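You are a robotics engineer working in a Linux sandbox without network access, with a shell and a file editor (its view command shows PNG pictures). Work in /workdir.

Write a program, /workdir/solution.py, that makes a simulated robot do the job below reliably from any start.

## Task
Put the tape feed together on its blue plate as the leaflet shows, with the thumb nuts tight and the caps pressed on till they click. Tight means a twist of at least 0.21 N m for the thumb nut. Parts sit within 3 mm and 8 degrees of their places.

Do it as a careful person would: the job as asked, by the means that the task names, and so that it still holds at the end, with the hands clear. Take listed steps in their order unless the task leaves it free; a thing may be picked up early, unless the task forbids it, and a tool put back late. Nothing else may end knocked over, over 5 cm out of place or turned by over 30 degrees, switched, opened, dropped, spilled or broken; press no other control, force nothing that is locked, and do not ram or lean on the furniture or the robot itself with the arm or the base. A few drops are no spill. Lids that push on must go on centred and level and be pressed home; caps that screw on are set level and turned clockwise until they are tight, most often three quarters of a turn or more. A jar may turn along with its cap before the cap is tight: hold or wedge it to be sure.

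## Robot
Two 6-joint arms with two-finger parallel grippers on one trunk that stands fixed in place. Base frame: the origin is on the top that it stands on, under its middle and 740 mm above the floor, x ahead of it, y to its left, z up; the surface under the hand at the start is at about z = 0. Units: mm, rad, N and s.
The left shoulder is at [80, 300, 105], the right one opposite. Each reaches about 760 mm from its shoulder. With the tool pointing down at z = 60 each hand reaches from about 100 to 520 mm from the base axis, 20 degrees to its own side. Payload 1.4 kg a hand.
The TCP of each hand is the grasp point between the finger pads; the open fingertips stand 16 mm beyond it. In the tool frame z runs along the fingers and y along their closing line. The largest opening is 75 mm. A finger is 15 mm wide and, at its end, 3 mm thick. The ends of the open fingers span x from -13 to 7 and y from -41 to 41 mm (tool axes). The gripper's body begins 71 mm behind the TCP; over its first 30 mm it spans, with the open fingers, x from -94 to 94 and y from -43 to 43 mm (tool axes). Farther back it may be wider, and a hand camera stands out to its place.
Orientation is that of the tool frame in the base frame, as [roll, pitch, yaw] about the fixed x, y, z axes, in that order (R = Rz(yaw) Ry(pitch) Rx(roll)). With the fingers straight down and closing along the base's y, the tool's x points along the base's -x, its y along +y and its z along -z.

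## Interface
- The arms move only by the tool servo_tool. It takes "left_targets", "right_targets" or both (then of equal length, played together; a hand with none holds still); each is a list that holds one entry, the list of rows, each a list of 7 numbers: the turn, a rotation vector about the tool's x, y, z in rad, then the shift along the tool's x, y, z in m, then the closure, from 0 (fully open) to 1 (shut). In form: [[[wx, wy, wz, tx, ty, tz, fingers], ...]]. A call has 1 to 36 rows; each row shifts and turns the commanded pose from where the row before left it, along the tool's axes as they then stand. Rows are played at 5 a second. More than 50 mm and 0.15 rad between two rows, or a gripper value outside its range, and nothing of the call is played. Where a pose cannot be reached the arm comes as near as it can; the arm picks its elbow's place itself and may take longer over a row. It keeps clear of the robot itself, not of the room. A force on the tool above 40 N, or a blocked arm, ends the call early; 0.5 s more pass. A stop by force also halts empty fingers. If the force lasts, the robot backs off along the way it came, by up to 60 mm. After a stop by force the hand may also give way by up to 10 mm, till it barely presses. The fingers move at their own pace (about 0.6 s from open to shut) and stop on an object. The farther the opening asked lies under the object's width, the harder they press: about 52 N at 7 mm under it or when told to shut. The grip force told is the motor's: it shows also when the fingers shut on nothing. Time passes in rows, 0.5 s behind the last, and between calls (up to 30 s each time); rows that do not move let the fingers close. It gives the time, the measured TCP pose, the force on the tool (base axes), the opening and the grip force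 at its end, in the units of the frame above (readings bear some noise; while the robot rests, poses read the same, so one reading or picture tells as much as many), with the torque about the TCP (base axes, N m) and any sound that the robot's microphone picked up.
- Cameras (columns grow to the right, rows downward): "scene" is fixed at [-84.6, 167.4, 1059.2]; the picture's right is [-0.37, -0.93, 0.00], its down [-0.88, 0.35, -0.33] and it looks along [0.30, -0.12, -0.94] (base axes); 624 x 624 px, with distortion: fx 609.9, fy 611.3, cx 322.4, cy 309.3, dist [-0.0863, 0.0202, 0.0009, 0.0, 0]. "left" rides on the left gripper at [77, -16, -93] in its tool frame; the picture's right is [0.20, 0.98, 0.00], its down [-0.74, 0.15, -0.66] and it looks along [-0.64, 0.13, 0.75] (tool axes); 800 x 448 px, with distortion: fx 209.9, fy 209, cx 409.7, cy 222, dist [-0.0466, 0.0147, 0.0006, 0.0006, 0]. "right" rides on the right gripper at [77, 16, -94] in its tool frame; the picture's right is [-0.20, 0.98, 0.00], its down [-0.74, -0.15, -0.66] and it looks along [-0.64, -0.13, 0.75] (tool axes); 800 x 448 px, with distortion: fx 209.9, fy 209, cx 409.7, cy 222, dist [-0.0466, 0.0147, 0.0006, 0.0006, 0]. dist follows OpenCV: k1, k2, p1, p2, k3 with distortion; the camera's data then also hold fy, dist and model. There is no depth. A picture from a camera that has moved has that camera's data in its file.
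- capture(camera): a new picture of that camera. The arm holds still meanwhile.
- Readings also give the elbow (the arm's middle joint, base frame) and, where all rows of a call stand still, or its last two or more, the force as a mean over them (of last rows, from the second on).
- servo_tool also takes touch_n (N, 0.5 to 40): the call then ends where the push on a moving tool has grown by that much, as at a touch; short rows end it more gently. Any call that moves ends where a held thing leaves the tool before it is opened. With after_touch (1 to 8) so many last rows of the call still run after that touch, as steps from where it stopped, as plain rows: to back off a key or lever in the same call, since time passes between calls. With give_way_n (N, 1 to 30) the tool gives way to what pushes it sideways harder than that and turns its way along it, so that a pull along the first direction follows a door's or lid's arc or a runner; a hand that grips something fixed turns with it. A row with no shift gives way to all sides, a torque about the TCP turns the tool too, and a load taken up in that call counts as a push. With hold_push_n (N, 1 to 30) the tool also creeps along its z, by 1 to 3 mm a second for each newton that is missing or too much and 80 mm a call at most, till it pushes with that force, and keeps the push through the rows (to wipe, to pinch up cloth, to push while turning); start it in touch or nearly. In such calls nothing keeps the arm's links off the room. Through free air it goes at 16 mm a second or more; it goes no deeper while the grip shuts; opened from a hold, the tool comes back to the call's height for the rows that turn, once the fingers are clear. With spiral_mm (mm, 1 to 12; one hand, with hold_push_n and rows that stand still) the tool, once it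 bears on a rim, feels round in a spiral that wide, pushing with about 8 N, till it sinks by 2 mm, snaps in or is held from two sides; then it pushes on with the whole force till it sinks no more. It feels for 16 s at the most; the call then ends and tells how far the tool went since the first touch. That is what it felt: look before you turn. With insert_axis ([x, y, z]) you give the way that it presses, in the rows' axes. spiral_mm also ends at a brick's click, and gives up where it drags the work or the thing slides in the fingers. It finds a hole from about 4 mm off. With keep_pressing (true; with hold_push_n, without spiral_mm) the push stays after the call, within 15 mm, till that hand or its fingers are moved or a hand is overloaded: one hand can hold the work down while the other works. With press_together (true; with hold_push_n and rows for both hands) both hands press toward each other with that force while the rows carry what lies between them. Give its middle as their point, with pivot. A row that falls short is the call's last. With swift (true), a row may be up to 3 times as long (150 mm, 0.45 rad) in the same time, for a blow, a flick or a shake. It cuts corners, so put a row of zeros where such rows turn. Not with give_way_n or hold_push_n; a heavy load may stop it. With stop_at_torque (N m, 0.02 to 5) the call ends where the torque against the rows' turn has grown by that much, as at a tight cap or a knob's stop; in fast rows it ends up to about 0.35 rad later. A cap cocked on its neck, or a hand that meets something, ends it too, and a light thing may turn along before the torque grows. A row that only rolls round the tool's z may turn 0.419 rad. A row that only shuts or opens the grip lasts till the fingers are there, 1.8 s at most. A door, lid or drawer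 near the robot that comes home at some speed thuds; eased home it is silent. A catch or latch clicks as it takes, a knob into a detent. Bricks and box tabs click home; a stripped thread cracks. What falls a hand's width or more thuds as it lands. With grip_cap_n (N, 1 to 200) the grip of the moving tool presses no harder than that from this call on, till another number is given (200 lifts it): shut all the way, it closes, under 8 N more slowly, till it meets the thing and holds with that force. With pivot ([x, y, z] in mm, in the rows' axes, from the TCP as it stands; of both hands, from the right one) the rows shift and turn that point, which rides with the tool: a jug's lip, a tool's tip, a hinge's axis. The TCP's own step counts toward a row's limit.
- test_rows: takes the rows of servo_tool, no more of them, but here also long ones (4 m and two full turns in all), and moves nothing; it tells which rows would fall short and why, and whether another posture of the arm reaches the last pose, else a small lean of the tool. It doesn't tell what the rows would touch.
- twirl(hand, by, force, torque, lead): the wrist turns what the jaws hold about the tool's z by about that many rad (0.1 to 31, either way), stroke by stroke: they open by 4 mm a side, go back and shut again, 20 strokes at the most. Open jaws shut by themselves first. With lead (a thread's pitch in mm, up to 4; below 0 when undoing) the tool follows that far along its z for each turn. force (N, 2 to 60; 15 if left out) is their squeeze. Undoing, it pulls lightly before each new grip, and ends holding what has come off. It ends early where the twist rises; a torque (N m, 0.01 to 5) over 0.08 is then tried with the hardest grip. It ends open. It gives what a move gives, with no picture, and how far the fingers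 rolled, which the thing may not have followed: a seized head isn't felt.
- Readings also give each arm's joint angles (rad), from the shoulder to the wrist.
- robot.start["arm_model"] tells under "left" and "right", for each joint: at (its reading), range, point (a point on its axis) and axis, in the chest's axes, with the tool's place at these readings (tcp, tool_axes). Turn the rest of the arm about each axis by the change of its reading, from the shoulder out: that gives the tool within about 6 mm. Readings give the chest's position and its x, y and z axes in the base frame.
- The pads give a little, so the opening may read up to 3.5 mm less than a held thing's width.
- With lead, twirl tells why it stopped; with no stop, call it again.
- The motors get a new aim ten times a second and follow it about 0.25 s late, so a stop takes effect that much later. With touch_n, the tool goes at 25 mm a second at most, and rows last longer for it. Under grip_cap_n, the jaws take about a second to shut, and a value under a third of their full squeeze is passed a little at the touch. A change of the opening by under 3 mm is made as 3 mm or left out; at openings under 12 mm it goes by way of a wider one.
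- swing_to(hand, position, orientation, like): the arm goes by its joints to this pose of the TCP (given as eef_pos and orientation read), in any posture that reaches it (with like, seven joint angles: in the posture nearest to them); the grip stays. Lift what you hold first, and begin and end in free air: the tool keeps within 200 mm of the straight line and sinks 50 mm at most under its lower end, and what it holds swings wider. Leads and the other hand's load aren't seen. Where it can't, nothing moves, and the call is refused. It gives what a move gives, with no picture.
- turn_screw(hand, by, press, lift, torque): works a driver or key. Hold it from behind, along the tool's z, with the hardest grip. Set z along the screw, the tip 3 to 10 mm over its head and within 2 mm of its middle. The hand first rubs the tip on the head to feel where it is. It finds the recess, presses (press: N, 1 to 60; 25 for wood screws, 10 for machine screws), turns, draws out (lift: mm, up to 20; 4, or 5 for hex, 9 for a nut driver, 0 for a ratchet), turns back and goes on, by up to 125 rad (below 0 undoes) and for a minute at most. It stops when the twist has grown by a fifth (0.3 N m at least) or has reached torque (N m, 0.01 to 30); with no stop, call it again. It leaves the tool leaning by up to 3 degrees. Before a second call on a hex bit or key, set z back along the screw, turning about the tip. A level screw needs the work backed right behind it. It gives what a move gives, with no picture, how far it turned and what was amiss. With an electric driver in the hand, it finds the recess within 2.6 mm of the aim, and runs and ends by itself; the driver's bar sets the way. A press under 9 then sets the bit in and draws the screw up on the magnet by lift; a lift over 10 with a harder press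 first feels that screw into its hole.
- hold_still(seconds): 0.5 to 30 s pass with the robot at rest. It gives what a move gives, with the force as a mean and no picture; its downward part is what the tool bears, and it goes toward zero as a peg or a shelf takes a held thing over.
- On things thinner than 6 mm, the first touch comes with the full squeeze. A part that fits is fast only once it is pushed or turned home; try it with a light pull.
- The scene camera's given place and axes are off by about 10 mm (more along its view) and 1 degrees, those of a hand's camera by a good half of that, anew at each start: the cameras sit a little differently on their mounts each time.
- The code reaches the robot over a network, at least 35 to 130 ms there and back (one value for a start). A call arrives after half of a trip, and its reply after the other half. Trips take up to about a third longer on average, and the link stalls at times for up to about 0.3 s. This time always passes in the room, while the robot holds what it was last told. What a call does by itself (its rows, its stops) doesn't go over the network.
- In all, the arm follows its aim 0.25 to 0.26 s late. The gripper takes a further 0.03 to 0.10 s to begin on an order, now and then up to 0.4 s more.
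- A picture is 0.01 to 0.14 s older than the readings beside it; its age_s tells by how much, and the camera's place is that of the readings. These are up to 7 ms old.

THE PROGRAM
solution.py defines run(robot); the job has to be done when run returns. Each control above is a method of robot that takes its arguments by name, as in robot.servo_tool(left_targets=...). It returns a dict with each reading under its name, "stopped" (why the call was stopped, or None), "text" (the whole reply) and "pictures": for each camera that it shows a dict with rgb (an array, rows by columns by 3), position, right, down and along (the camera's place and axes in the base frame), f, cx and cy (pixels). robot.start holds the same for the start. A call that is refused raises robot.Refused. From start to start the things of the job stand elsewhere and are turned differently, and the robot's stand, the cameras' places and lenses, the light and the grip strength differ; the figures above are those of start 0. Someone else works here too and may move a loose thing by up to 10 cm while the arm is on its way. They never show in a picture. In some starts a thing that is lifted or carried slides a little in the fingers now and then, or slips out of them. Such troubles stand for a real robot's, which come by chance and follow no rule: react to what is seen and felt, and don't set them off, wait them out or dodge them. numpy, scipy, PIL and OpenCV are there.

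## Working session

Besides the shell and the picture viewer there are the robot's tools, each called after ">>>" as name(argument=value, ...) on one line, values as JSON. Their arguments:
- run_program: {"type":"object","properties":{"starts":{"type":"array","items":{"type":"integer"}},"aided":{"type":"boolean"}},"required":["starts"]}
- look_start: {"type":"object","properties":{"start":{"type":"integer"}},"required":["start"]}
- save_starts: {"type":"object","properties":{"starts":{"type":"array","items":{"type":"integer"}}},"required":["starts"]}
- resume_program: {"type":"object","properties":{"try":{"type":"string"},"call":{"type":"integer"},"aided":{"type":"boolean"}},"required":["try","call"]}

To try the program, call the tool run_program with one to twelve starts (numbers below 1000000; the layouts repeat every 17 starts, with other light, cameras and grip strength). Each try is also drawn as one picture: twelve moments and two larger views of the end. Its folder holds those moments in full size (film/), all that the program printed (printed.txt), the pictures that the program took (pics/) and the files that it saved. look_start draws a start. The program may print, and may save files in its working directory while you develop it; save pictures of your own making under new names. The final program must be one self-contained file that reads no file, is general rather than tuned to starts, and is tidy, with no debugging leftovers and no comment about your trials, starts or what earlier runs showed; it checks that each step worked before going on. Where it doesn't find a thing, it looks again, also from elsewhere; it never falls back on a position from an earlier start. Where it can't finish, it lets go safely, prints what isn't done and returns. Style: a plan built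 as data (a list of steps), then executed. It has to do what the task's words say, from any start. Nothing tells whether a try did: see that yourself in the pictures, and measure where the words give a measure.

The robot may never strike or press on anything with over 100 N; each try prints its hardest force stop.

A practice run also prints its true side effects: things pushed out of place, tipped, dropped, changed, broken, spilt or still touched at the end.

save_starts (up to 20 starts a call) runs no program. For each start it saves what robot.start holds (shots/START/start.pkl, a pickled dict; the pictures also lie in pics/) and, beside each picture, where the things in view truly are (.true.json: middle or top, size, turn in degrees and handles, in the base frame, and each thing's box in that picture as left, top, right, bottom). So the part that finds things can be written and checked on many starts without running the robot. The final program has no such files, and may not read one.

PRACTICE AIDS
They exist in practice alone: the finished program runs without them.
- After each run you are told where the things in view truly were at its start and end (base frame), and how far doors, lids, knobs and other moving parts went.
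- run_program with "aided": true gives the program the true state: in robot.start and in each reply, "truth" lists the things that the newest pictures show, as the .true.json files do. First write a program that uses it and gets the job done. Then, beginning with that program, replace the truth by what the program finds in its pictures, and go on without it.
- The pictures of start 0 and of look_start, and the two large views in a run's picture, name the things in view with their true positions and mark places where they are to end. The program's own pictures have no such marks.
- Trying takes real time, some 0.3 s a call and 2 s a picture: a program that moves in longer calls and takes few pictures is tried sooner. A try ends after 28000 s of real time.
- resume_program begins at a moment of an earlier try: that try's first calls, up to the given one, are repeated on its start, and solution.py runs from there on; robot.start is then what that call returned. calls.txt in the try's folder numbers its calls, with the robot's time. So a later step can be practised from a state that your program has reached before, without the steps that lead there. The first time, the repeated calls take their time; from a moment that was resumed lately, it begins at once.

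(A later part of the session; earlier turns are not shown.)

```bash
cd /workdir; cat > dev/kin.py <<'EOF'
import numpy as np
from scipy.spatial.transform import Rotation as Rot
def rv2m(v): return Rot.from_rotvec(v).as_matrix()
def m2rv(R): return Rot.from_matrix(R).as_rotvec()
def rpy(o): return Rot.from_euler('xyz', o).as_matrix()
def Rz(a): return rv2m([0,0,a])
def down(yaw=0.0, lean=0.0): return Rz(yaw) @ rv2m([0,-lean,0]) @ np.diag([-1., 1., -1.])
class Kin:
    def __init__(s, start, side):
        m = start['arm_model'][side]
        s.idx = [0,1,3,4,5,6]
        o = np.array(start['chest position'], float)
        s.q0 = np.array(m['at'])[s.idx]
        s.lim = np.array(m['range'])[s.idx]
        s.pt = np.array(m['point'])[s.idx] + o
        s.ax = np.array(m['axis'])[s.idx]; s.ax /= np.linalg.norm(s.ax,axis=1)[:,None]
        s.p0 = np.array(m['tcp']) + o
        s.R0 = Rot.from_matrix(np.array(m['tool_axes']).T).as_matrix()
    def fk(s, q, jac=False):
        R = np.eye(3); t = np.zeros(3); A=[]; P=[]
        for a, c, d in zip(s.ax, s.pt, np.asarray(q) - s.q0):
            A.append(R @ a); P.append(R @ c + t)
            r = rv2m(a * d)
            t = t + R @ (c - r @ c); R = R @ r
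        p = R @ s.p0 + t; R = R @ s.R0
        if not jac: return p, R
        A=np.array(A); P=np.array(P)
        return p, R, np.vstack([np.cross(A, p - P).T, A.T]), P
    def ik(s, p, R, q=None):
        if q is None:
            q = s.q0.copy(); az = np.arctan2(p[1]-s.pt[0][1], p[0]-s.pt[0][0]); q[0] = az*s.ax[0][2]
            yaw = np.arctan2(-R[0,1], R[1,1]); q[5] = ((yaw-az+np.pi)%(2*np.pi)-np.pi)*s.ax[5][2]
        q = np.array(q, float)
        W = np.array([1,1,1,200,200,200.])
        for _ in range(60):
            pp, RR, J, _ = s.fk(q, True)
            e = np.r_[p - pp, m2rv(R @ RR.T)] * W
            if np.linalg.norm(e) < 0.01: return q
            Jw = J * W[:,None]
            d = np.linalg.solve(Jw.T @ Jw + 25*np.eye(6), Jw.T @ e)
            q += d / max(1, np.abs(d).max()/0.4)
        return None
    def margin(s, q):
        return -9 if q is None else np.minimum(q - s.lim[:,0], s.lim[:,1] - q).min()
EOF
python3 -c "
import sys; sys.path.insert(0,'dev')
from kin import *
import pickle
s=pickle.load(open('shots/0/start.pkl','rb'))
k=Kin(s,'right')
print(k.fk(np.array([0.199, 0.312, 1.293, 1.529, 1.562, 0.021])))
print(k.pt, k.R0)
for lean in (0,0.2,0.4,0.6):
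  print('lean',lean)
  print('      ',*['%5d'%r for r in range(60,660,40)])
  for z in (5,30,60,90,120,150,180,210,250,300):
    print('%5d '%z,*['%5.2f'%k.margin(k.ik(np.array([60+r,-300,z]),down(0,lean))) for r in range(60,660,40)])
"
python3 -c "
import pickle
l=pickle.load(open('/workdir/runs/003_start0/log.pkl','rb'))
print(l[0][1]['truth'] if len(str(l[0][1]['truth']))<1500 else str(l[0][1]['truth'])[:1500])
print(set(t['name'] for a in l for t in a[1]['truth']))
for a in l:
    for t in a[1]['truth']:
        if 'leaf' in t['name']: print(t); break
" | cut -c1-1500 | head -5
```

```text
(array([ 359.15094906, -237.22864673,  167.2454195 ]), array([[-0.98417205, -0.17712597,  0.00563612],
       [-0.17706384,  0.98414771,  0.01008402],
       [-0.00733292,  0.00892646, -0.99993327]]))
[[  59.9 -300.    64.1]
 [  79.9 -299.9  105. ]
 [ 191.2 -299.4  344.4]
 [ 442.  -298.4  371. ]
 [ 482.  -298.3  297.2]
 [ 442.7 -298.2  261.7]] [[-0.99994909  0.00797751  0.00617912]
 [ 0.00802272  0.99994099  0.00732539]
 [-0.00612032  0.00737459 -0.99995408]]
lean 0
          60   100   140   180   220   260   300   340   380   420   460   500   540   580   620
    5   0.32  0.41  0.53  0.67  0.71  0.69  0.64  0.57  0.48  0.36  0.15 -9.00 -9.00 -9.00 -9.00
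   30   0.37  0.49  0.56  0.60  0.61  0.59  0.55  0.48  0.39  0.27  0.01 -9.00 -9.00 -9.00 -9.00
   60   0.24  0.35  0.43  0.47  0.48  0.47  0.43  0.37  0.29  0.15 -9.00 -9.00 -9.00 -9.00 -9.00
   90   0.12  0.23  0.30  0.34  0.36  0.35  0.32  0.26  0.17  0.01 -9.00 -9.00 -9.00 -9.00 -9.00
  120   0.01  0.11  0.18  0.22  0.24  0.23  0.20  0.14  0.04 -0.19 -9.00 -9.00 -9.00 -9.00 -9.00
  150  -0.09 -0.00  0.06  0.10  0.12  0.11  0.08  0.01 -0.11 -9.00 -9.00 -9.00 -9.00 -9.00 -9.00
  180  -0.19 -0.11 -0.05 -0.01  0.00 -0.01 -0.05 -0.13 -0.34 -9.00 -9.00 -9.00 -9.00 -9.00 -9.00
  210  -0.29 -0.22 -0.16 -0.13 -0.12 -0.14 -0.19 -0.31 -9.00 -9.00 -9.00 -9.00 -9.00 -9.00 -9.00
  250  -0.43 -0.37 -0.32 -0.30 -0.30 -0.34 -0.44 -9.00 -9.00 -9.00 -9.00 -9.00 -9.00 -9.00 -9.00
  300  -0.62 -0.57 -0.55 -0.55 -0.59 -9.00 -9.00 -9.00 -9.00 -9.00 -9.00 -9.00 -9.00 -9.00 -9.00
lean 0.2
          60   100   140   180   220   260   300   340   380   420   460   500   540   580   620
    5   0.25  0.31  0.40  0.52  0.65  0.80  0.88  0.84  0.77  0.69  0.57  0.39 -9.00 -9.00 -9.00
   30   0.34  0.41  0.49  0.59  0.72  0.79  0.78  0.74  0.68  0.60  0.48  0.28 -9.00 -9.00 -9.00
   60   0.23  0.39  0.51  0.60  0.65  0.66  0.66  0.63  0.57  0.49  0.37  0.06 -9.00 -9.00 -9.00
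   90   0.14  0.28  0.39  0.47  0.52  0.54  0.54  0.51  0.46  0.38  0.23 -9.00 -9.00 -9.00 -9.00
  120   0.05  0.18  0.28  0.35  0.40  0.42  0.42  0.39  0.34  0.25  0.06 -9.00 -9.00 -9.00 -9.00
  150  -0.04  0.08  0.17  0.24  0.28  0.30  0.30  0.27  0.21  0.10 -9.00 -9.00 -9.00 -9.00 -9.00
  180  -0.13 -0.02  0.06  0.12  0.17  0.18  0.18  0.14  0.07 -0.09 -9.00 -9.00 -9.00 -9.00 -9.00
  210  -0.22 -0.12 -0.05  0.01  0.05  0.06  0.05  0.00 -0.10 -9.00 -9.00 -9.00 -9.00 -9.00 -9.00
  250  -0.34 -0.26 -0.19 -0.15 -0.12 -0.12 -0.15 -0.24 -9.00 -9.00 -9.00 -9.00 -9.00 -9.00 -9.00
  300  -0.52 -0.45 -0.40 -0.37 -0.37 -0.40 -9.00 -9.00 -9.00 -9.00 -9.00 -9.00 -9.00 -9.00 -9.00
lean 0.4
          60   100   140   180   220   260   300   340   380   420   460   500   540   580   620
    5   0.22  0.22  0.28  0.36  0.48  0.61  0.75  0.92  1.07  1.01  0.93  0.82  0.66 -9.00 -9.00
   30   0.27  0.32  0.37  0.45  0.55  0.68  0.82  0.97  0.97  0.92  0.84  0.73  0.56 -9.00 -9.00
   60   0.21  0.41  0.49  0.56  0.65  0.77  0.89  0.88  0.86  0.81  0.73  0.62  0.42 -9.00 -9.00
   90   0.15  0.32  0.47  0.59  0.68  0.74  0.76  0.76  0.74  0.69  0.62  0.50 -9.00 -9.00 -9.00
  120   0.08  0.24  0.37  0.48  0.56  0.61  0.64  0.65  0.62  0.58  0.50  0.35 -9.00 -9.00 -9.00
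  150   0.01  0.15  0.27  0.37  0.45  0.50  0.52  0.53  0.50  0.45  0.36  0.14 -9.00 -9.00 -9.00
  180  -0.06  0.07  0.18  0.27  0.33  0.38  0.40  0.41  0.38  0.32  0.20 -9.00 -9.00 -9.00 -9.00
  210  -0.13 -0.02  0.08  0.16  0.22  0.26  0.28  0.28  0.24  0.16 -9.00 -9.00 -9.00 -9.00 -9.00
  250  -0.25 -0.14 -0.06  0.02  0.07  0.10  0.11  0.09  0.03 -9.00 -9.00 -9.00 -9.00 -9.00 -9.00
  300  -0.41 -0.32 -0.24 -0.18 -0.15 -0.13 -0.15 -0.24 -9.00 -9.00 -9.00 -9.00 -9.00 -9.00 -9.00
lean 0.6
          60   100   140   180   220   260   300   340   380   420   460   500   540   580   620
    5  -0.13  0.14  0.16  0.21  0.30  0.41  0.55  0.69  0.86  1.03  1.23  1.20  1.09  0.95  0.30
   30  -0.03  0.20  0.26  0.30  0.38  0.49  0.61  0.75  0.91  1.09  1.18  1.11  1.01  0.86 -9.00
   60   0.07  0.27  0.38  0.42  0.49  0.58  0.70  0.83  0.99  1.12  1.07  1.00  0.90  0.74 -9.00
   90   0.15  0.34  0.51  0.54  0.60  0.69  0.80  0.93  1.03  1.01  0.96  0.89  0.79  0.59 -9.00
  120   0.11  0.29  0.45  0.60  0.72  0.80  0.87  0.90  0.91  0.89  0.85  0.78  0.66 -9.00 -9.00
  150   0.06  0.22  0.37  0.50  0.61  0.69  0.75  0.78  0.79  0.77  0.73  0.65  0.50 -9.00 -9.00
  180   0.01  0.16  0.29  0.41  0.51  0.58  0.63  0.66  0.67  0.65  0.60  0.51  0.24 -9.00 -9.00
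  210  -0.05  0.08  0.21  0.31  0.40  0.47  0.52  0.54  0.55  0.52  0.46  0.33 -9.00 -9.00 -9.00
  250  -0.14 -0.02  0.09  0.18  0.26  0.32  0.36  0.38  0.37  0.33  0.23 -9.00 -9.00 -9.00 -9.00
  300  -0.28 -0.17 -0.07  0.01  0.07  0.12  0.14  0.14  0.10 -0.07 -9.00 -9.00 -9.00 -9.00 -9.00
[{'name': 'brake washer', 'centre': [114.0, 108.0, 4.0], 'size': [40.0, 40.0, 8.0], 'yaw': 109.0, 'tilt': 0, 'foot_top_z': [0.0, 8.0]}, {'name': 'reel platter', 'centre': [285.0, 305.0, 12.0], 'size': [78.0, 78.0, 23.0], 'yaw': 174.0, 'tilt': 0, 'foot_top_z': [0.0, 23.0]}, {'name': 'small tape reel', 'centre': [453.0, 189.0, 10.0], 'size': [58.0, 58.0, 19.0], 'yaw': 50.0, 'tilt': 0, 'foot_top_z': [0.0, 19.0]}, {'name': 'keeper disc', 'centre': [464.0, 294.0, 8.0], 'size': [70.0, 70.0, 16.0], 'yaw': -148.0, 'tilt': 0, 'foot_top_z': [0.0, 16.0]}, {'name': 'roller bush', 'centre': [260.0, -160.0, 5.0], 'size': [24.0, 24.0, 10.0], 'yaw': 135.0, 'tilt': 0, 'foot_top_z': [0.0, 10.0]}, {'name': 'roller bush', 'centre': [111.0, 37.0, 5.0], 'size': [24.0, 24.0, 10.0], 'yaw': -130.0, 'tilt': 0, 'foot_top_z': [0.0, 10.0]}, {'name': 'drive roller', 'centre': [477.0, -39.0, 11.0], 'size': [51.0, 51.0, 22.0], 'yaw': -42.0, 'tilt': 0, 'foot_top_z': [0.0, 22.0]}, {'name': 'pinch roller', 'centre': [417.0, -405.0, 11.0], 'size': [51.0, 51.0, 22.0], 'yaw': -48.0, 'tilt': 0, 'foot_top_z': [0.0, 22.0]}, {'name': 'roller bridge', 'centre': [239.0, -259.0, 5.0], 'size': [26.0, 88.0, 10.0], 'yaw': -94.0, 'tilt': 0, 'foot_top_z': [0.0, 10.0]}, {'name': 'guide roller', 'centre': [214.0, 27.0, 12.0], 'size': [32.0, 32.0, 24.0], 'yaw': 155.0, 'tilt': 0, 'foot_top_z': [0.0, 24.0]}, {'name': 'guide roller', 'centre': [425.0, -146.0, 12.0], 'size': [32.0, 32.0, 24.0], 'yaw': 112.0, 'tilt': 0, 'foot_top_z'
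{'reel platter', 'small tape reel', 'pinch roller', 'tape guide', 'brake washer', 'drive roller', 'keeper disc', 'post cap', 'guide roller', 'roller bush', 'thumb nut', 'roller bridge'}
```

```bash
cd /workdir; cat dev/kin.py > dev/base.py; cat >> dev/base.py <<'EOF'
import cv2, pickle, time
class Arm:
    def __init__(s, robot, side):
        s.robot, s.side = robot, side
        s.kin = Kin(robot.start, side) if 'arm_model' in robot.start else None
        s.last = robot.start
        s.p, s.R = s.pose()
        s.grip = 0.0
    def pose(s):
        return np.array(s.last[s.side + '_eef_pos'], float), rpy(s.last[s.side + '_orientation'])
    def az(s, p): return np.arctan2(p[1]-s.kin.pt[0][1], p[0]-s.kin.pt[0][0])
    def rows(s, p, R, step=40., turn=0.12, n=None):
        rv = m2rv(s.R.T @ R)
        d = np.asarray(p, float) - s.p
        n = n or max(1, int(np.ceil(max(np.linalg.norm(d) / step, np.linalg.norm(rv) / turn))))
        out = []; Rc = s.R
        for i in range(n):
            out.append([*(rv / n), *(Rc.T @ d / n / 1000), s.grip])
            Rc = Rc @ rv2m(rv / n)
            m = s.kin.margin(s.kin.ik(s.p + d*(i+1)/n, Rc))
            if m < 0.01:
                print('UNREACHABLE', p, i, n, m); return None
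        return [[float(v) for v in r] for r in out]
    def go(s, p, R=None, step=40., turn=0.12, n=None, still=0, **kw):
        R = s.R if R is None else R
        rows = s.rows(p, R, step, turn, n)
        if rows is None: return None
        rows += [[0, 0, 0, 0, 0, 0, s.grip]] * still
        s.last = s.robot.servo_tool(**{s.side + '_targets': [rows]}, **kw)
        s.p, s.R = np.array(p, float), R
        if 'now the measured' in s.last['text'] or 'out of reach' in s.last['text']: s.p, s.R = s.pose(); print('RESYNC')
        return s.last
    def report(s, tag=''):
        p, R = s.pose()
        print(tag, 't', s.last['time_s'], 'cmd', s.p.round(1), 'err', (p - s.p).round(1), 'rot', np.degrees(m2rv(R @ s.R.T)).round(1), 'F', s.last[s.side + '_force'], 'T', s.last[s.side + '_wrist_torque'], 'open', s.last[s.side + '_opening'], s.last['stopped'])
EOF
cat dev/base.py > solution.py; cat >> solution.py <<'EOF'

def run(robot):
    a = Arm(robot, 'right'); b = Arm(robot, 'left')
    log = []
    def cap(a, tag):
        r = robot.capture(camera=a.side)
        log.append((tag, a.side, a.last, r))
    for p, yaw, lean in (([400,-200,170], 0.3, 0.6), ([500,-80,180], 0.1, 0.9), ([500,-80,100], 0.0, 0.6), ([510,-60,260], 0.2, 1.1), ([480,-60,150],0.3,0.7),
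        ([400,-50,110],0.6,0.3), ([340,-60,90],0.7,0.0), ([350,-70,80],0.0,0.0), ([360,-90,70],1.5,0.0), ([330,-10,80],1.2,0.1), ([330,-200,130],0.3,0.1), ([260,-250,70],0.2,0.0),([440,-340,90],0.0,0.1)):
        if a.go(p, down(yaw, lean)): a.report(); cap(a, 'r')
    for p, yaw, lean in (([400,200,170], -0.3, 0.6), ([500,110,180], -0.1, 0.9), ([500,110,100], -0.0, 0.6), ([510,100,260], -0.2, 1.1), ([480,100,150],-0.3,0.7),
        ([400,100,100],-0.6,0.1), ([340,60,90],-0.7,0.0), ([380,110,80],-1.5,0.0), ([300,300,60],0.0,0.0), ([450,240,70],0.0,0.1)):
        if b.go(p, down(yaw, lean)): b.report(); cap(b, 'l')
    pickle.dump(log, open('log.pkl', 'wb'))
EOF
```

```text
(no output)
```

>>> run_program(starts=[0], aided=true)

```text
start 0: the program ran to its end; ended at 40 s after 46 calls; force stops 0; side effects: none; picture: runs/004_start0/film.png
truly, at the start (base frame, mm): brake washer middle [114.0, 108.0, 4.0], turned 109.0 degrees; reel platter middle [285.0, 305.0, 12.0], turned 174.0 degrees; small tape reel middle [453.0, 189.0, 10.0], turned 50.0 degrees; keeper disc middle [464.0, 294.0, 8.0], turned -148.0 degrees; roller bush middle [260.0, -160.0, 5.0], turned 135.0 degrees; roller bush middle [111.0, 37.0, 5.0], turned -130.0 degrees; drive roller middle [477.0, -39.0, 11.0], turned -42.0 degrees; pinch roller middle [417.0, -405.0, 11.0], turned -48.0 degrees; roller bridge middle [239.0, -259.0, 5.0], turned -94.0 degrees; guide roller middle [214.0, 27.0, 12.0], turned 155.0 degrees; guide roller middle [425.0, -146.0, 12.0], turned 112.0 degrees; tape guide middle [495.0, -343.0, 20.0], turned -175.0 degrees; thumb nut middle [340.0, -162.0, 8.0], turned 16.0 degrees; thumb nut middle [479.0, -277.0, 8.0], turned -10.0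 degrees; thumb nut middle [191.0, -109.0, 8.0], turned 74.0 degrees; post cap middle [215.0, -201.0, 8.0], turned -176.0 degrees
truly, at the end (base frame, mm): brake washer middle [114.0, 108.0, 4.0], turned 109.0 degrees; reel platter middle [285.0, 305.0, 12.0], turned 174.0 degrees; small tape reel middle [453.0, 189.0, 10.0], turned 50.0 degrees; keeper disc middle [464.0, 294.0, 8.0], turned -148.0 degrees; roller bush middle [260.0, -160.0, 5.0], turned 135.0 degrees; roller bush middle [111.0, 37.0, 5.0], turned -130.0 degrees; drive roller middle [477.0, -39.0, 11.0], turned -42.0 degrees; pinch roller middle [417.0, -405.0, 11.0], turned -48.0 degrees; roller bridge middle [239.0, -259.0, 5.0], turned -94.0 degrees; guide roller middle [214.0, 27.0, 12.0], turned 155.0 degrees; guide roller middle [425.0, -146.0, 12.0], turned 112.0 degrees; tape guide middle [495.0, -343.0, 20.0], turned -175.0 degrees; thumb nut middle [340.0, -162.0, 8.0], turned 16.0 degrees; thumb nut middle [479.0, -277.0, 8.0], turned -10.0 degrees; thumb nut middle [191.0, -109.0, 8.0], turned 74.0 degrees; post cap middle [215.0, -201.0, 8.0], turned -176.0 degrees
6.3] rot [ 0.6  1.6 -0.3] F [2.9, 1.6, 0.6] T [0.02, 0.06, 0.04] open 75.0 None
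 t 7.8 cmd [480. -60. 150.] err [ 2.5 -0.3  6. ] rot [-0.2 -1.5 -0.1] F [-1.1, -0.4, -0.6] T [-0.03, -0.06, 0.0] open 75.0 None
 t 9.4 cmd [400. -50. 110.] err [2.9 1.1 3. ] rot [ 0.4 -1.3 -1.1] F [-3.3, -3.1, -2.1] T [0.01, -0.04, -0.05] open 75.0 None
 t 10.7 cmd [340. -60.  90.] err [ 2.3 -0.3  2.1] rot [ 0.6 -1.5 -0.6] F [-1.4, -0.5, 1.0] T [0.03, -0.07, -0.02] open 75.0 None
 t 12.5 cmd [350. -70.  80.] err [-1.  -2.8 -0.4] rot [-0.6  0.4  1.6] F [3.7, 3.2, 0.8] T [-0.02, 0.0, 0.05] open 75.0 None
 t 15.8 cmd [360. -90.  70.] err [-1.  -1.4 -1.6] rot [-0.6  0.3 -1.6] F [3.0, 2.4, 1.8] T [-0.06, 0.03, -0.02] open 75.0 None
 t 17.0 cmd [330. -10.  80.] err [ 0.  -3.2 -0.3] rot [-0.6 -0.4  2. ] F [-3.1, -4.2, -0.3] T [-0.06, 0.0, 0.06] open 75.0 None
 t 19.2 cmd [ 330. -200.  130.] err [3.1 2.8 0.6] rot [ 0.4 -0.2  1. ] F [1.9, 1.9, -0.1] T [0.05, -0.03, 0.01] open 75.0 None
 t 20.5 cmd [ 260. -250.   70.] err [-2.9 -0.8  1.3] rot [-0.3  1.2 -0.4] F [2.1, 1.4, -0.5] T [0.03, 0.06, -0.04] open 75.0 None
 t 22.3 cmd [ 440. -340.   90.] err [ 3.7 -1.2 -0.7] rot [-0.6 -1.1 -0.3] F [-2.4, 1.0, -0.8] T [-0.01, 0.0, -0.04] open 75.0 None
 t 24.1 cmd [400. 200. 170.] err [-6.6 -0.2 -2.8] rot [-0.2  2.   0.2] F [1.8, -0.1, 1.2] T [0.02, 0.07, -0.03] open 75.0 None
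 t 25.6 cmd [500. 110. 180.] err [-7.   0.8 -7.7] rot [ 0.5  1.7 -1.8] F [-2.2, 2.6, -0.2] T [0.0, 0.07, -0.04] open 75.0 None
 t 26.9 cmd [500. 110. 100.] err [3.9 1.5 2. ] rot [ 0.4 -1.1 -0.4] F [-4.1, 1.5, -1.2] T [0.04, -0.06, -0.07] open 75.0 None
 t 28.6 cmd [510. 100. 260.] err [-2.4  1.3 -7.7] rot [-0.2  1.7  0.8] F [0.5, -0.3, -0.1] T [0.05, 0.03, 0.02] open 75.0 None
 t 30.0 cmd [480. 100. 150.] err [ 4.8 -1.1  1.3] rot [-0.2 -1.2  0.7] F [-4.0, 2.7, -1.6] T [0.01, -0.04, 0.01] open 75.0 None
 t 31.8 cmd [400. 100. 100.] err [ 5.5 -2.4  0.6] rot [-0.4 -1.5  1.1] F [-4.0, 2.6, -1.5] T [0.03, -0.05, 0.01] open 75.0 None
 t 32.9 cmd [340.  60.  90.] err [ 5.1  0.5 -2.3] rot [-0.4 -0.9 -0.6] F [-0.1, -0.8, 1.2] T [0.01, -0.11, -0.07] open 75.0 None
 t 34.9 cmd [380. 110.  80.] err [-4.1 -0.1 -3.1] rot [0.3 1.  1.9] F [3.0, -2.8, 0.9] T [-0.01, 0.09, 0.03] open 75.0 None
 t 38.2 cmd [300. 300.  60.] err [-2.6 -1.   0.8] rot [-0.   0.7 -1.2] F [2.5, -0.2, 0.3] T [-0.07, 0.03, 0.01] open 75.0 None
 t 39.8 cmd [450. 240.  70.] err [2.2 0.  3.7] rot [-0.8 -1.1 -0.8] F [-3.0, -0.1, -0.9] T [0.0, -0.01, -0.03] open 75.0 None
```

```bash
cd /workdir; cat > dev/vw.py <<'EOF'
import numpy as np, cv2, pickle
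from PIL import Image
def K(p): return np.array([[p['f'],0,p['cx']],[0,p.get('fy',p['f']),p['cy']],[0,0,1.]])
def camR(p):
    from scipy.spatial.transform import Rotation as Rot
    return Rot.from_matrix(np.array([p['right'],p['down'],p['along']]).T).as_matrix()
def proj(p, X, R=None, c=None):
    R = camR(p) if R is None else R; c = np.array(p['position']) if c is None else c
    Y=(np.asarray(X,float)-c)@R
    z=np.maximum(Y[...,2],1e-3); x=Y[...,0]/z; y=Y[...,1]/z
    k1,k2,p1,p2,_=p['dist']; r2=x*x+y*y; g=1+k1*r2+k2*r2*r2
    return np.stack([p['f']*(x*g+2*p1*x*y+p2*(r2+2*x*x))+p['cx'], p['fy']*(y*g+p1*(r2+2*y*y)+2*p2*x*y)+p['cy']],-1)
def ortho(p, o, ex, ey, w, h, R=None, c=None):
    u,v=np.meshgrid(np.arange(w),np.arange(h))
    X=np.array(o)+u[...,None]*np.array(ex)+v[...,None]*np.array(ey)
    m=proj(p,X,R,c).astype(np.float32)
    return cv2.remap(p['rgb'],m[...,0],m[...,1],cv2.INTER_CUBIC)
def mont(ims, cols, path, scale=1):
    H=max(a.shape[0] for a in ims); W=max(a.shape[1] for a in ims); rows=-(-len(ims)//cols)
    M=np.zeros((rows*H,cols*W,3),np.uint8)
    for j,a in enumerate(ims): M[(j//cols)*H:(j//cols)*H+a.shape[0],(j%cols)*W:(j%cols)*W+a.shape[1]]=a
    if scale!=1: M=cv2.resize(M,None,fx=scale,fy=scale,interpolation=cv2.INTER_CUBIC if scale>1 else cv2.INTER_AREA)
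    Image.fromarray(M).save(path)
EOF
python3 -c "
import sys; sys.path.insert(0,'dev')
from vw import *
l=pickle.load(open('runs/004_start0/log.pkl','rb'))
ims=[a[3]['pictures'][a[1]]['rgb'][::-1,::-1] for a in l]
mont([ims[i] for i in (1,2,3,14,15,16)],2,'v/a.png')
mont([ims[i] for i in (5,6,7,8,9,20)],2,'v/b.png')
"
```

```text
(no output)
```

View /workdir/v/a.png

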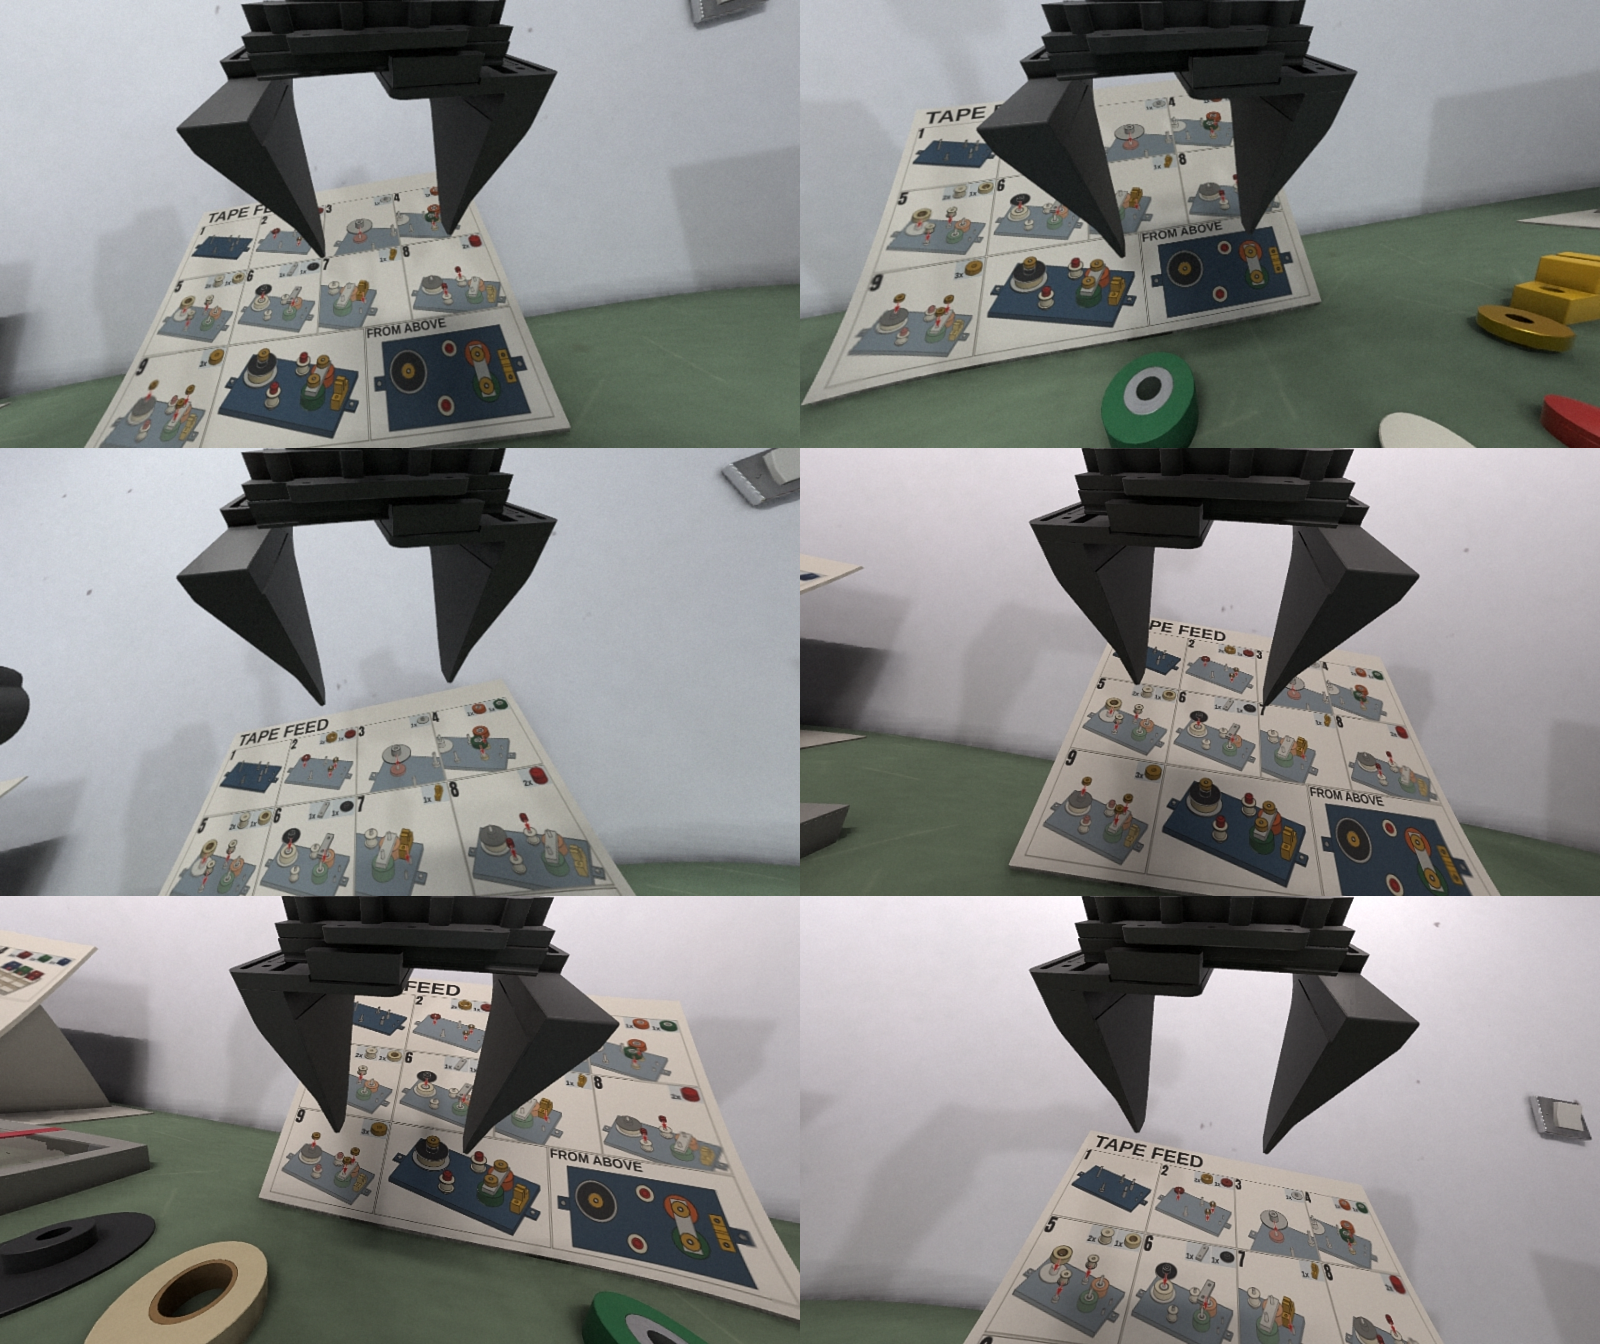

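View /workdir/v/b.png

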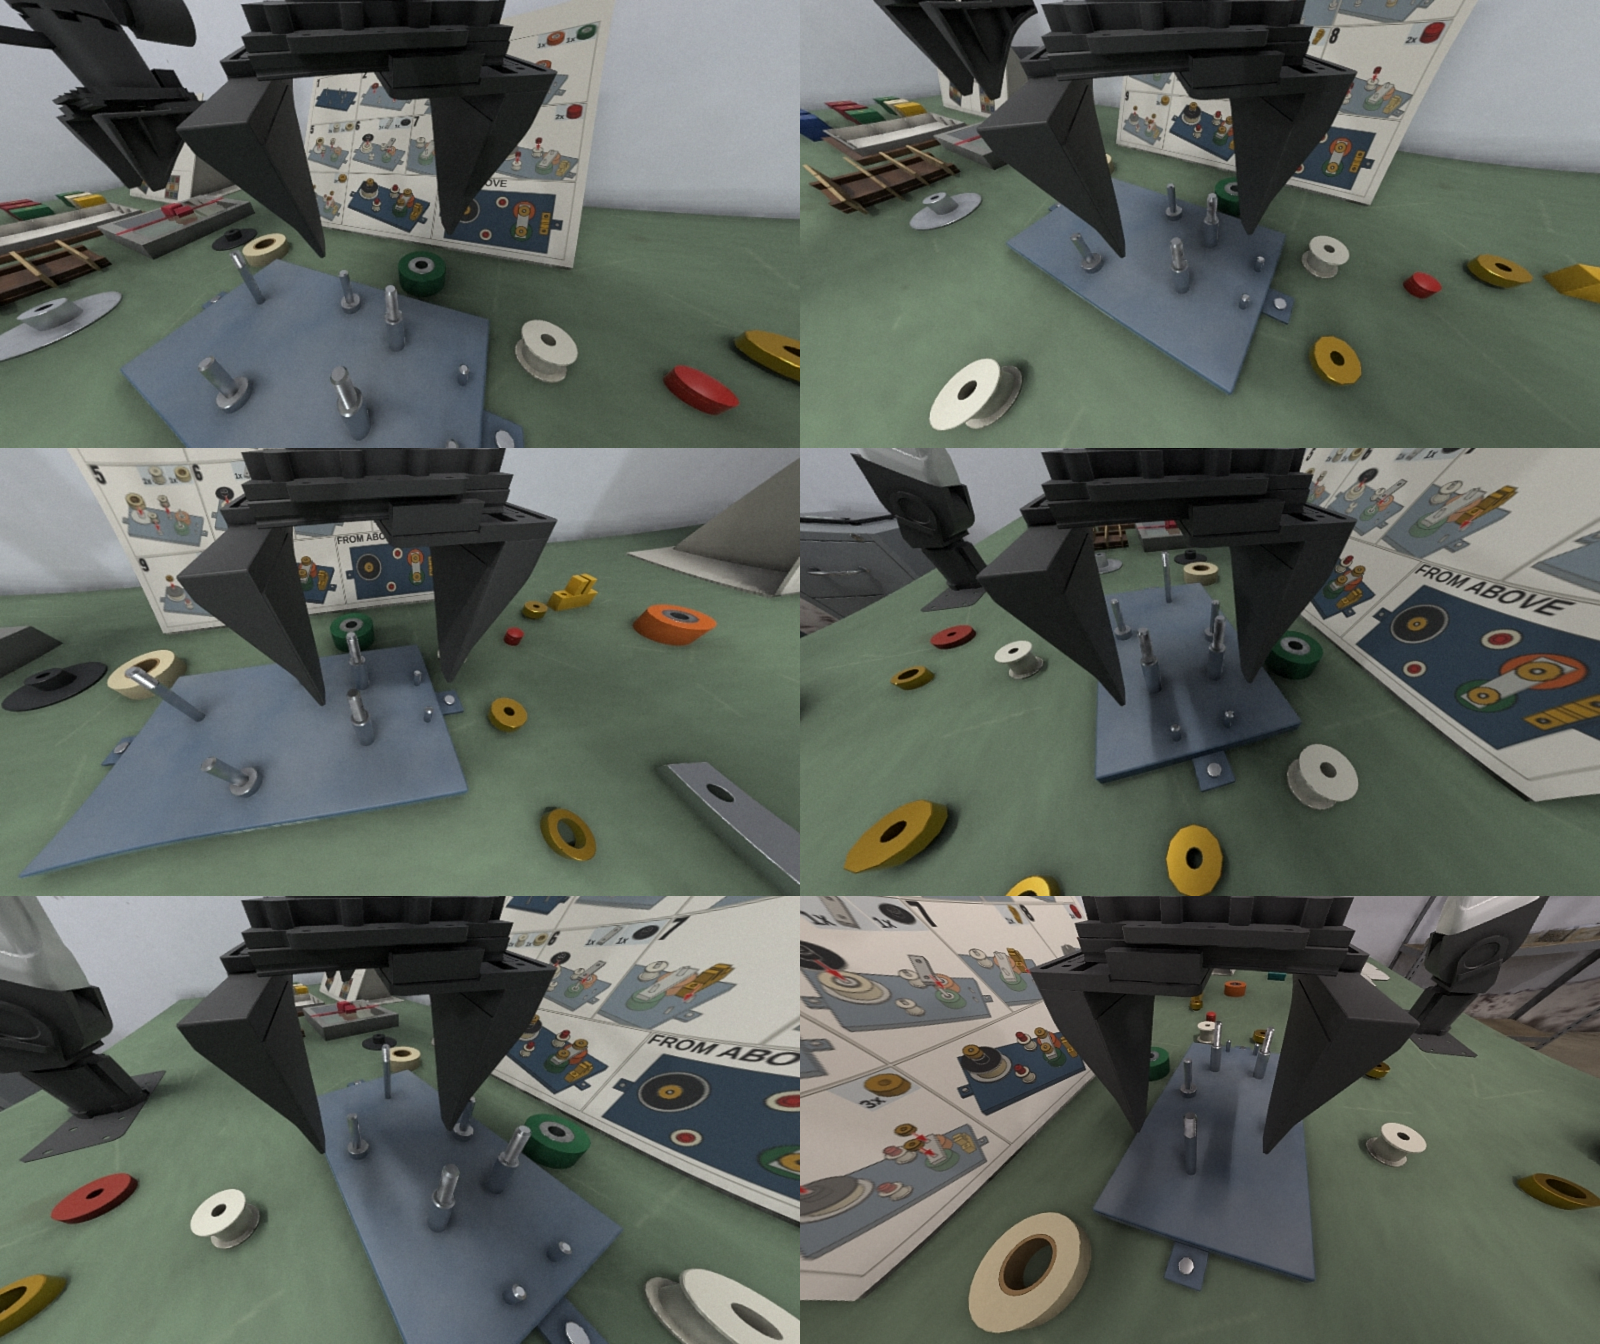

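```bash
cd /workdir; cat dev/base.py > solution.py; cat >> solution.py <<'EOF'

def run(robot):
    a = Arm(robot, 'right'); b = Arm(robot, 'left')
    log = []
    def cap(a, tag):
        r = robot.capture(camera=a.side)
        log.append((tag, a.side, a.last, r))
    for p, yaw, lean in (([400,-150,130], 0.8, 0.3), ([440,-30,90], 1.4, 0.2), ([450,-20,140], 1.5, 0.3), ([460,-20,200], 1.5, 0.6), ([480,-80,180], 1.3, 0.5), ([500,-100,100], 1.2, 0.4), ([400,-250,130], 0.3, 0.2)):
        az = a.az(p)
        if a.go(p, rv2m(np.array([np.sin(az),-np.cos(az),0])*lean) @ down(yaw)): a.report(); cap(a, 'r')
    for p, yaw, lean in (([400,200,130], -0.8, 0.3), ([440,70,90], -1.4, 0.2), ([450,60,140], -1.5, 0.3), ([460,60,200], -1.5, 0.6), ([480,120,180], -1.3, 0.5), ([500,140,100], -1.2, 0.4), ([400,250,130], -0.3, 0.2)):
        az = b.az(p)
        if b.go(p, rv2m(np.array([np.sin(az),-np.cos(az),0])*lean) @ down(yaw)): b.report(); cap(b, 'l')
    pickle.dump(log, open('log.pkl', 'wb'))
EOF
python3 -c "
import sys; sys.path.insert(0,'dev')
from vw import *
l=pickle.load(open('runs/004_start0/log.pkl','rb'))
ims=[a[3]['pictures'][a[1]]['rgb'][::-1,::-1] for a in l]
mont([ims[1][180:448,90:580], ims[16][230:448,230:700]],1,'v/a.png',3)
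"
```

```text
(no output)
```

View /workdir/v/a.png

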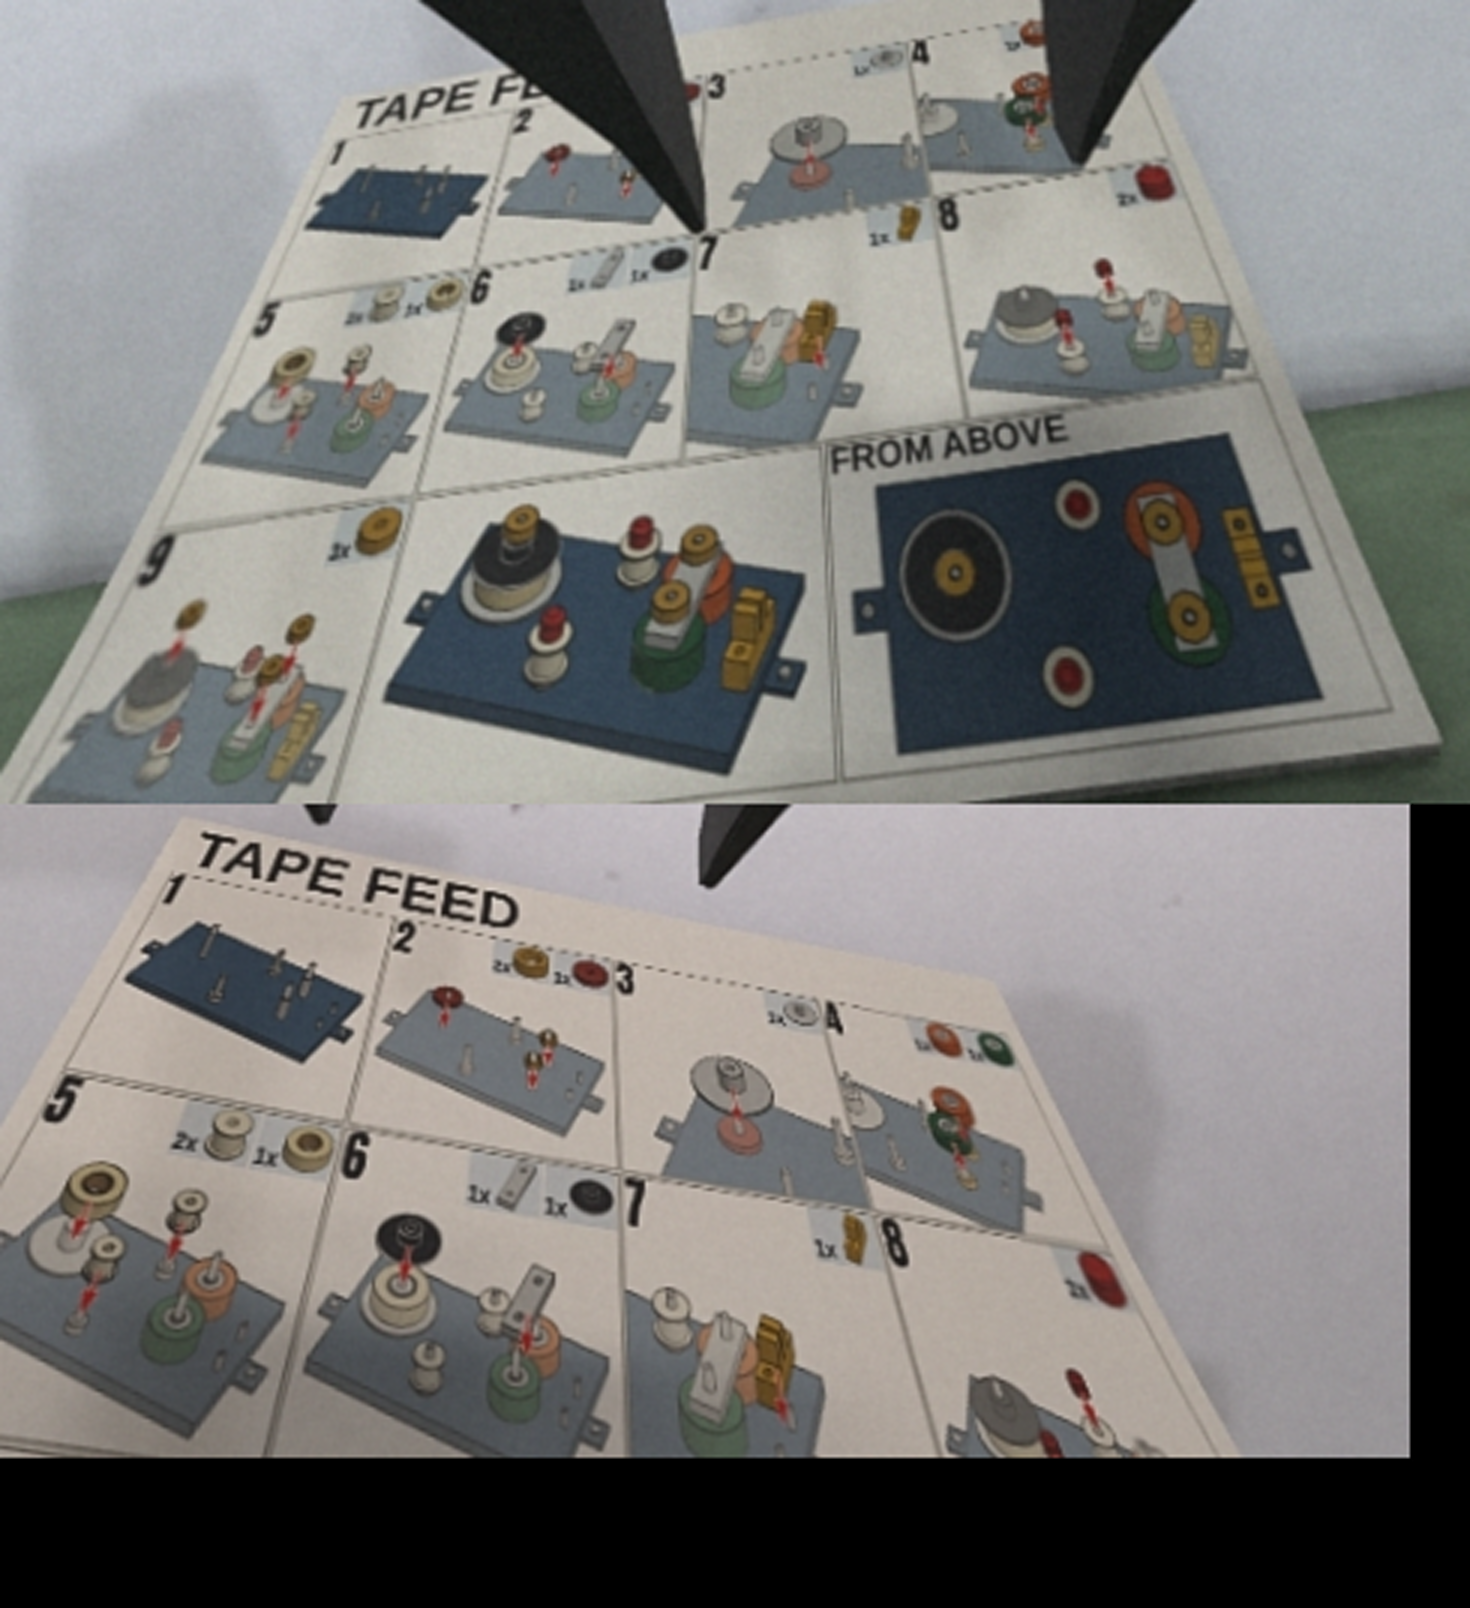

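```bash
cd /workdir
cat dev/base.py > solution.py; cat >> solution.py <<'EOF'

def run(robot):
    log = []
    def cap(a, tag):
        r = robot.capture(camera=a.side)
        log.append((tag, a.side, a.last, r))
    rng = np.random.default_rng(1)
    for side, sg in (('right', -1), ('left', 1)):
        a = Arm(robot, side)
        p0, R0 = a.p.copy(), a.R.copy()
        a.go([420, sg*200, 170], down(-sg*0.2, 0.7))
        for g in (0, 0.2, 0.4, 0.6, 0.8, 1.0):
            a.grip = g; a.go(a.p, still=4); a.report(); cap(a, 'fing')
        a.grip = 0
        a.go([380, sg*120, 120], down(-sg*0.5, 0.2))
        n = 0
        while n < 24:
            p = np.array([rng.uniform(250, 420), sg*rng.uniform(-30, 160) + 20, rng.uniform(105, 135)])
            az = a.az(p); lean = rng.uniform(0, 0.3); yaw = -sg*rng.uniform(-0.3, 1.7)
            R = rv2m(np.array([np.sin(az),-np.cos(az),0])*lean) @ down(yaw)
            if a.kin.margin(a.kin.ik(p, R)) < 0.05: continue
            if a.go(p, R, still=1):
                a.report(); cap(a, 'plate'); n += 1
        a.go(p0, R0)
    pickle.dump((robot.start, log), open('log.pkl', 'wb'))
EOF
```

```text
(no output)
```

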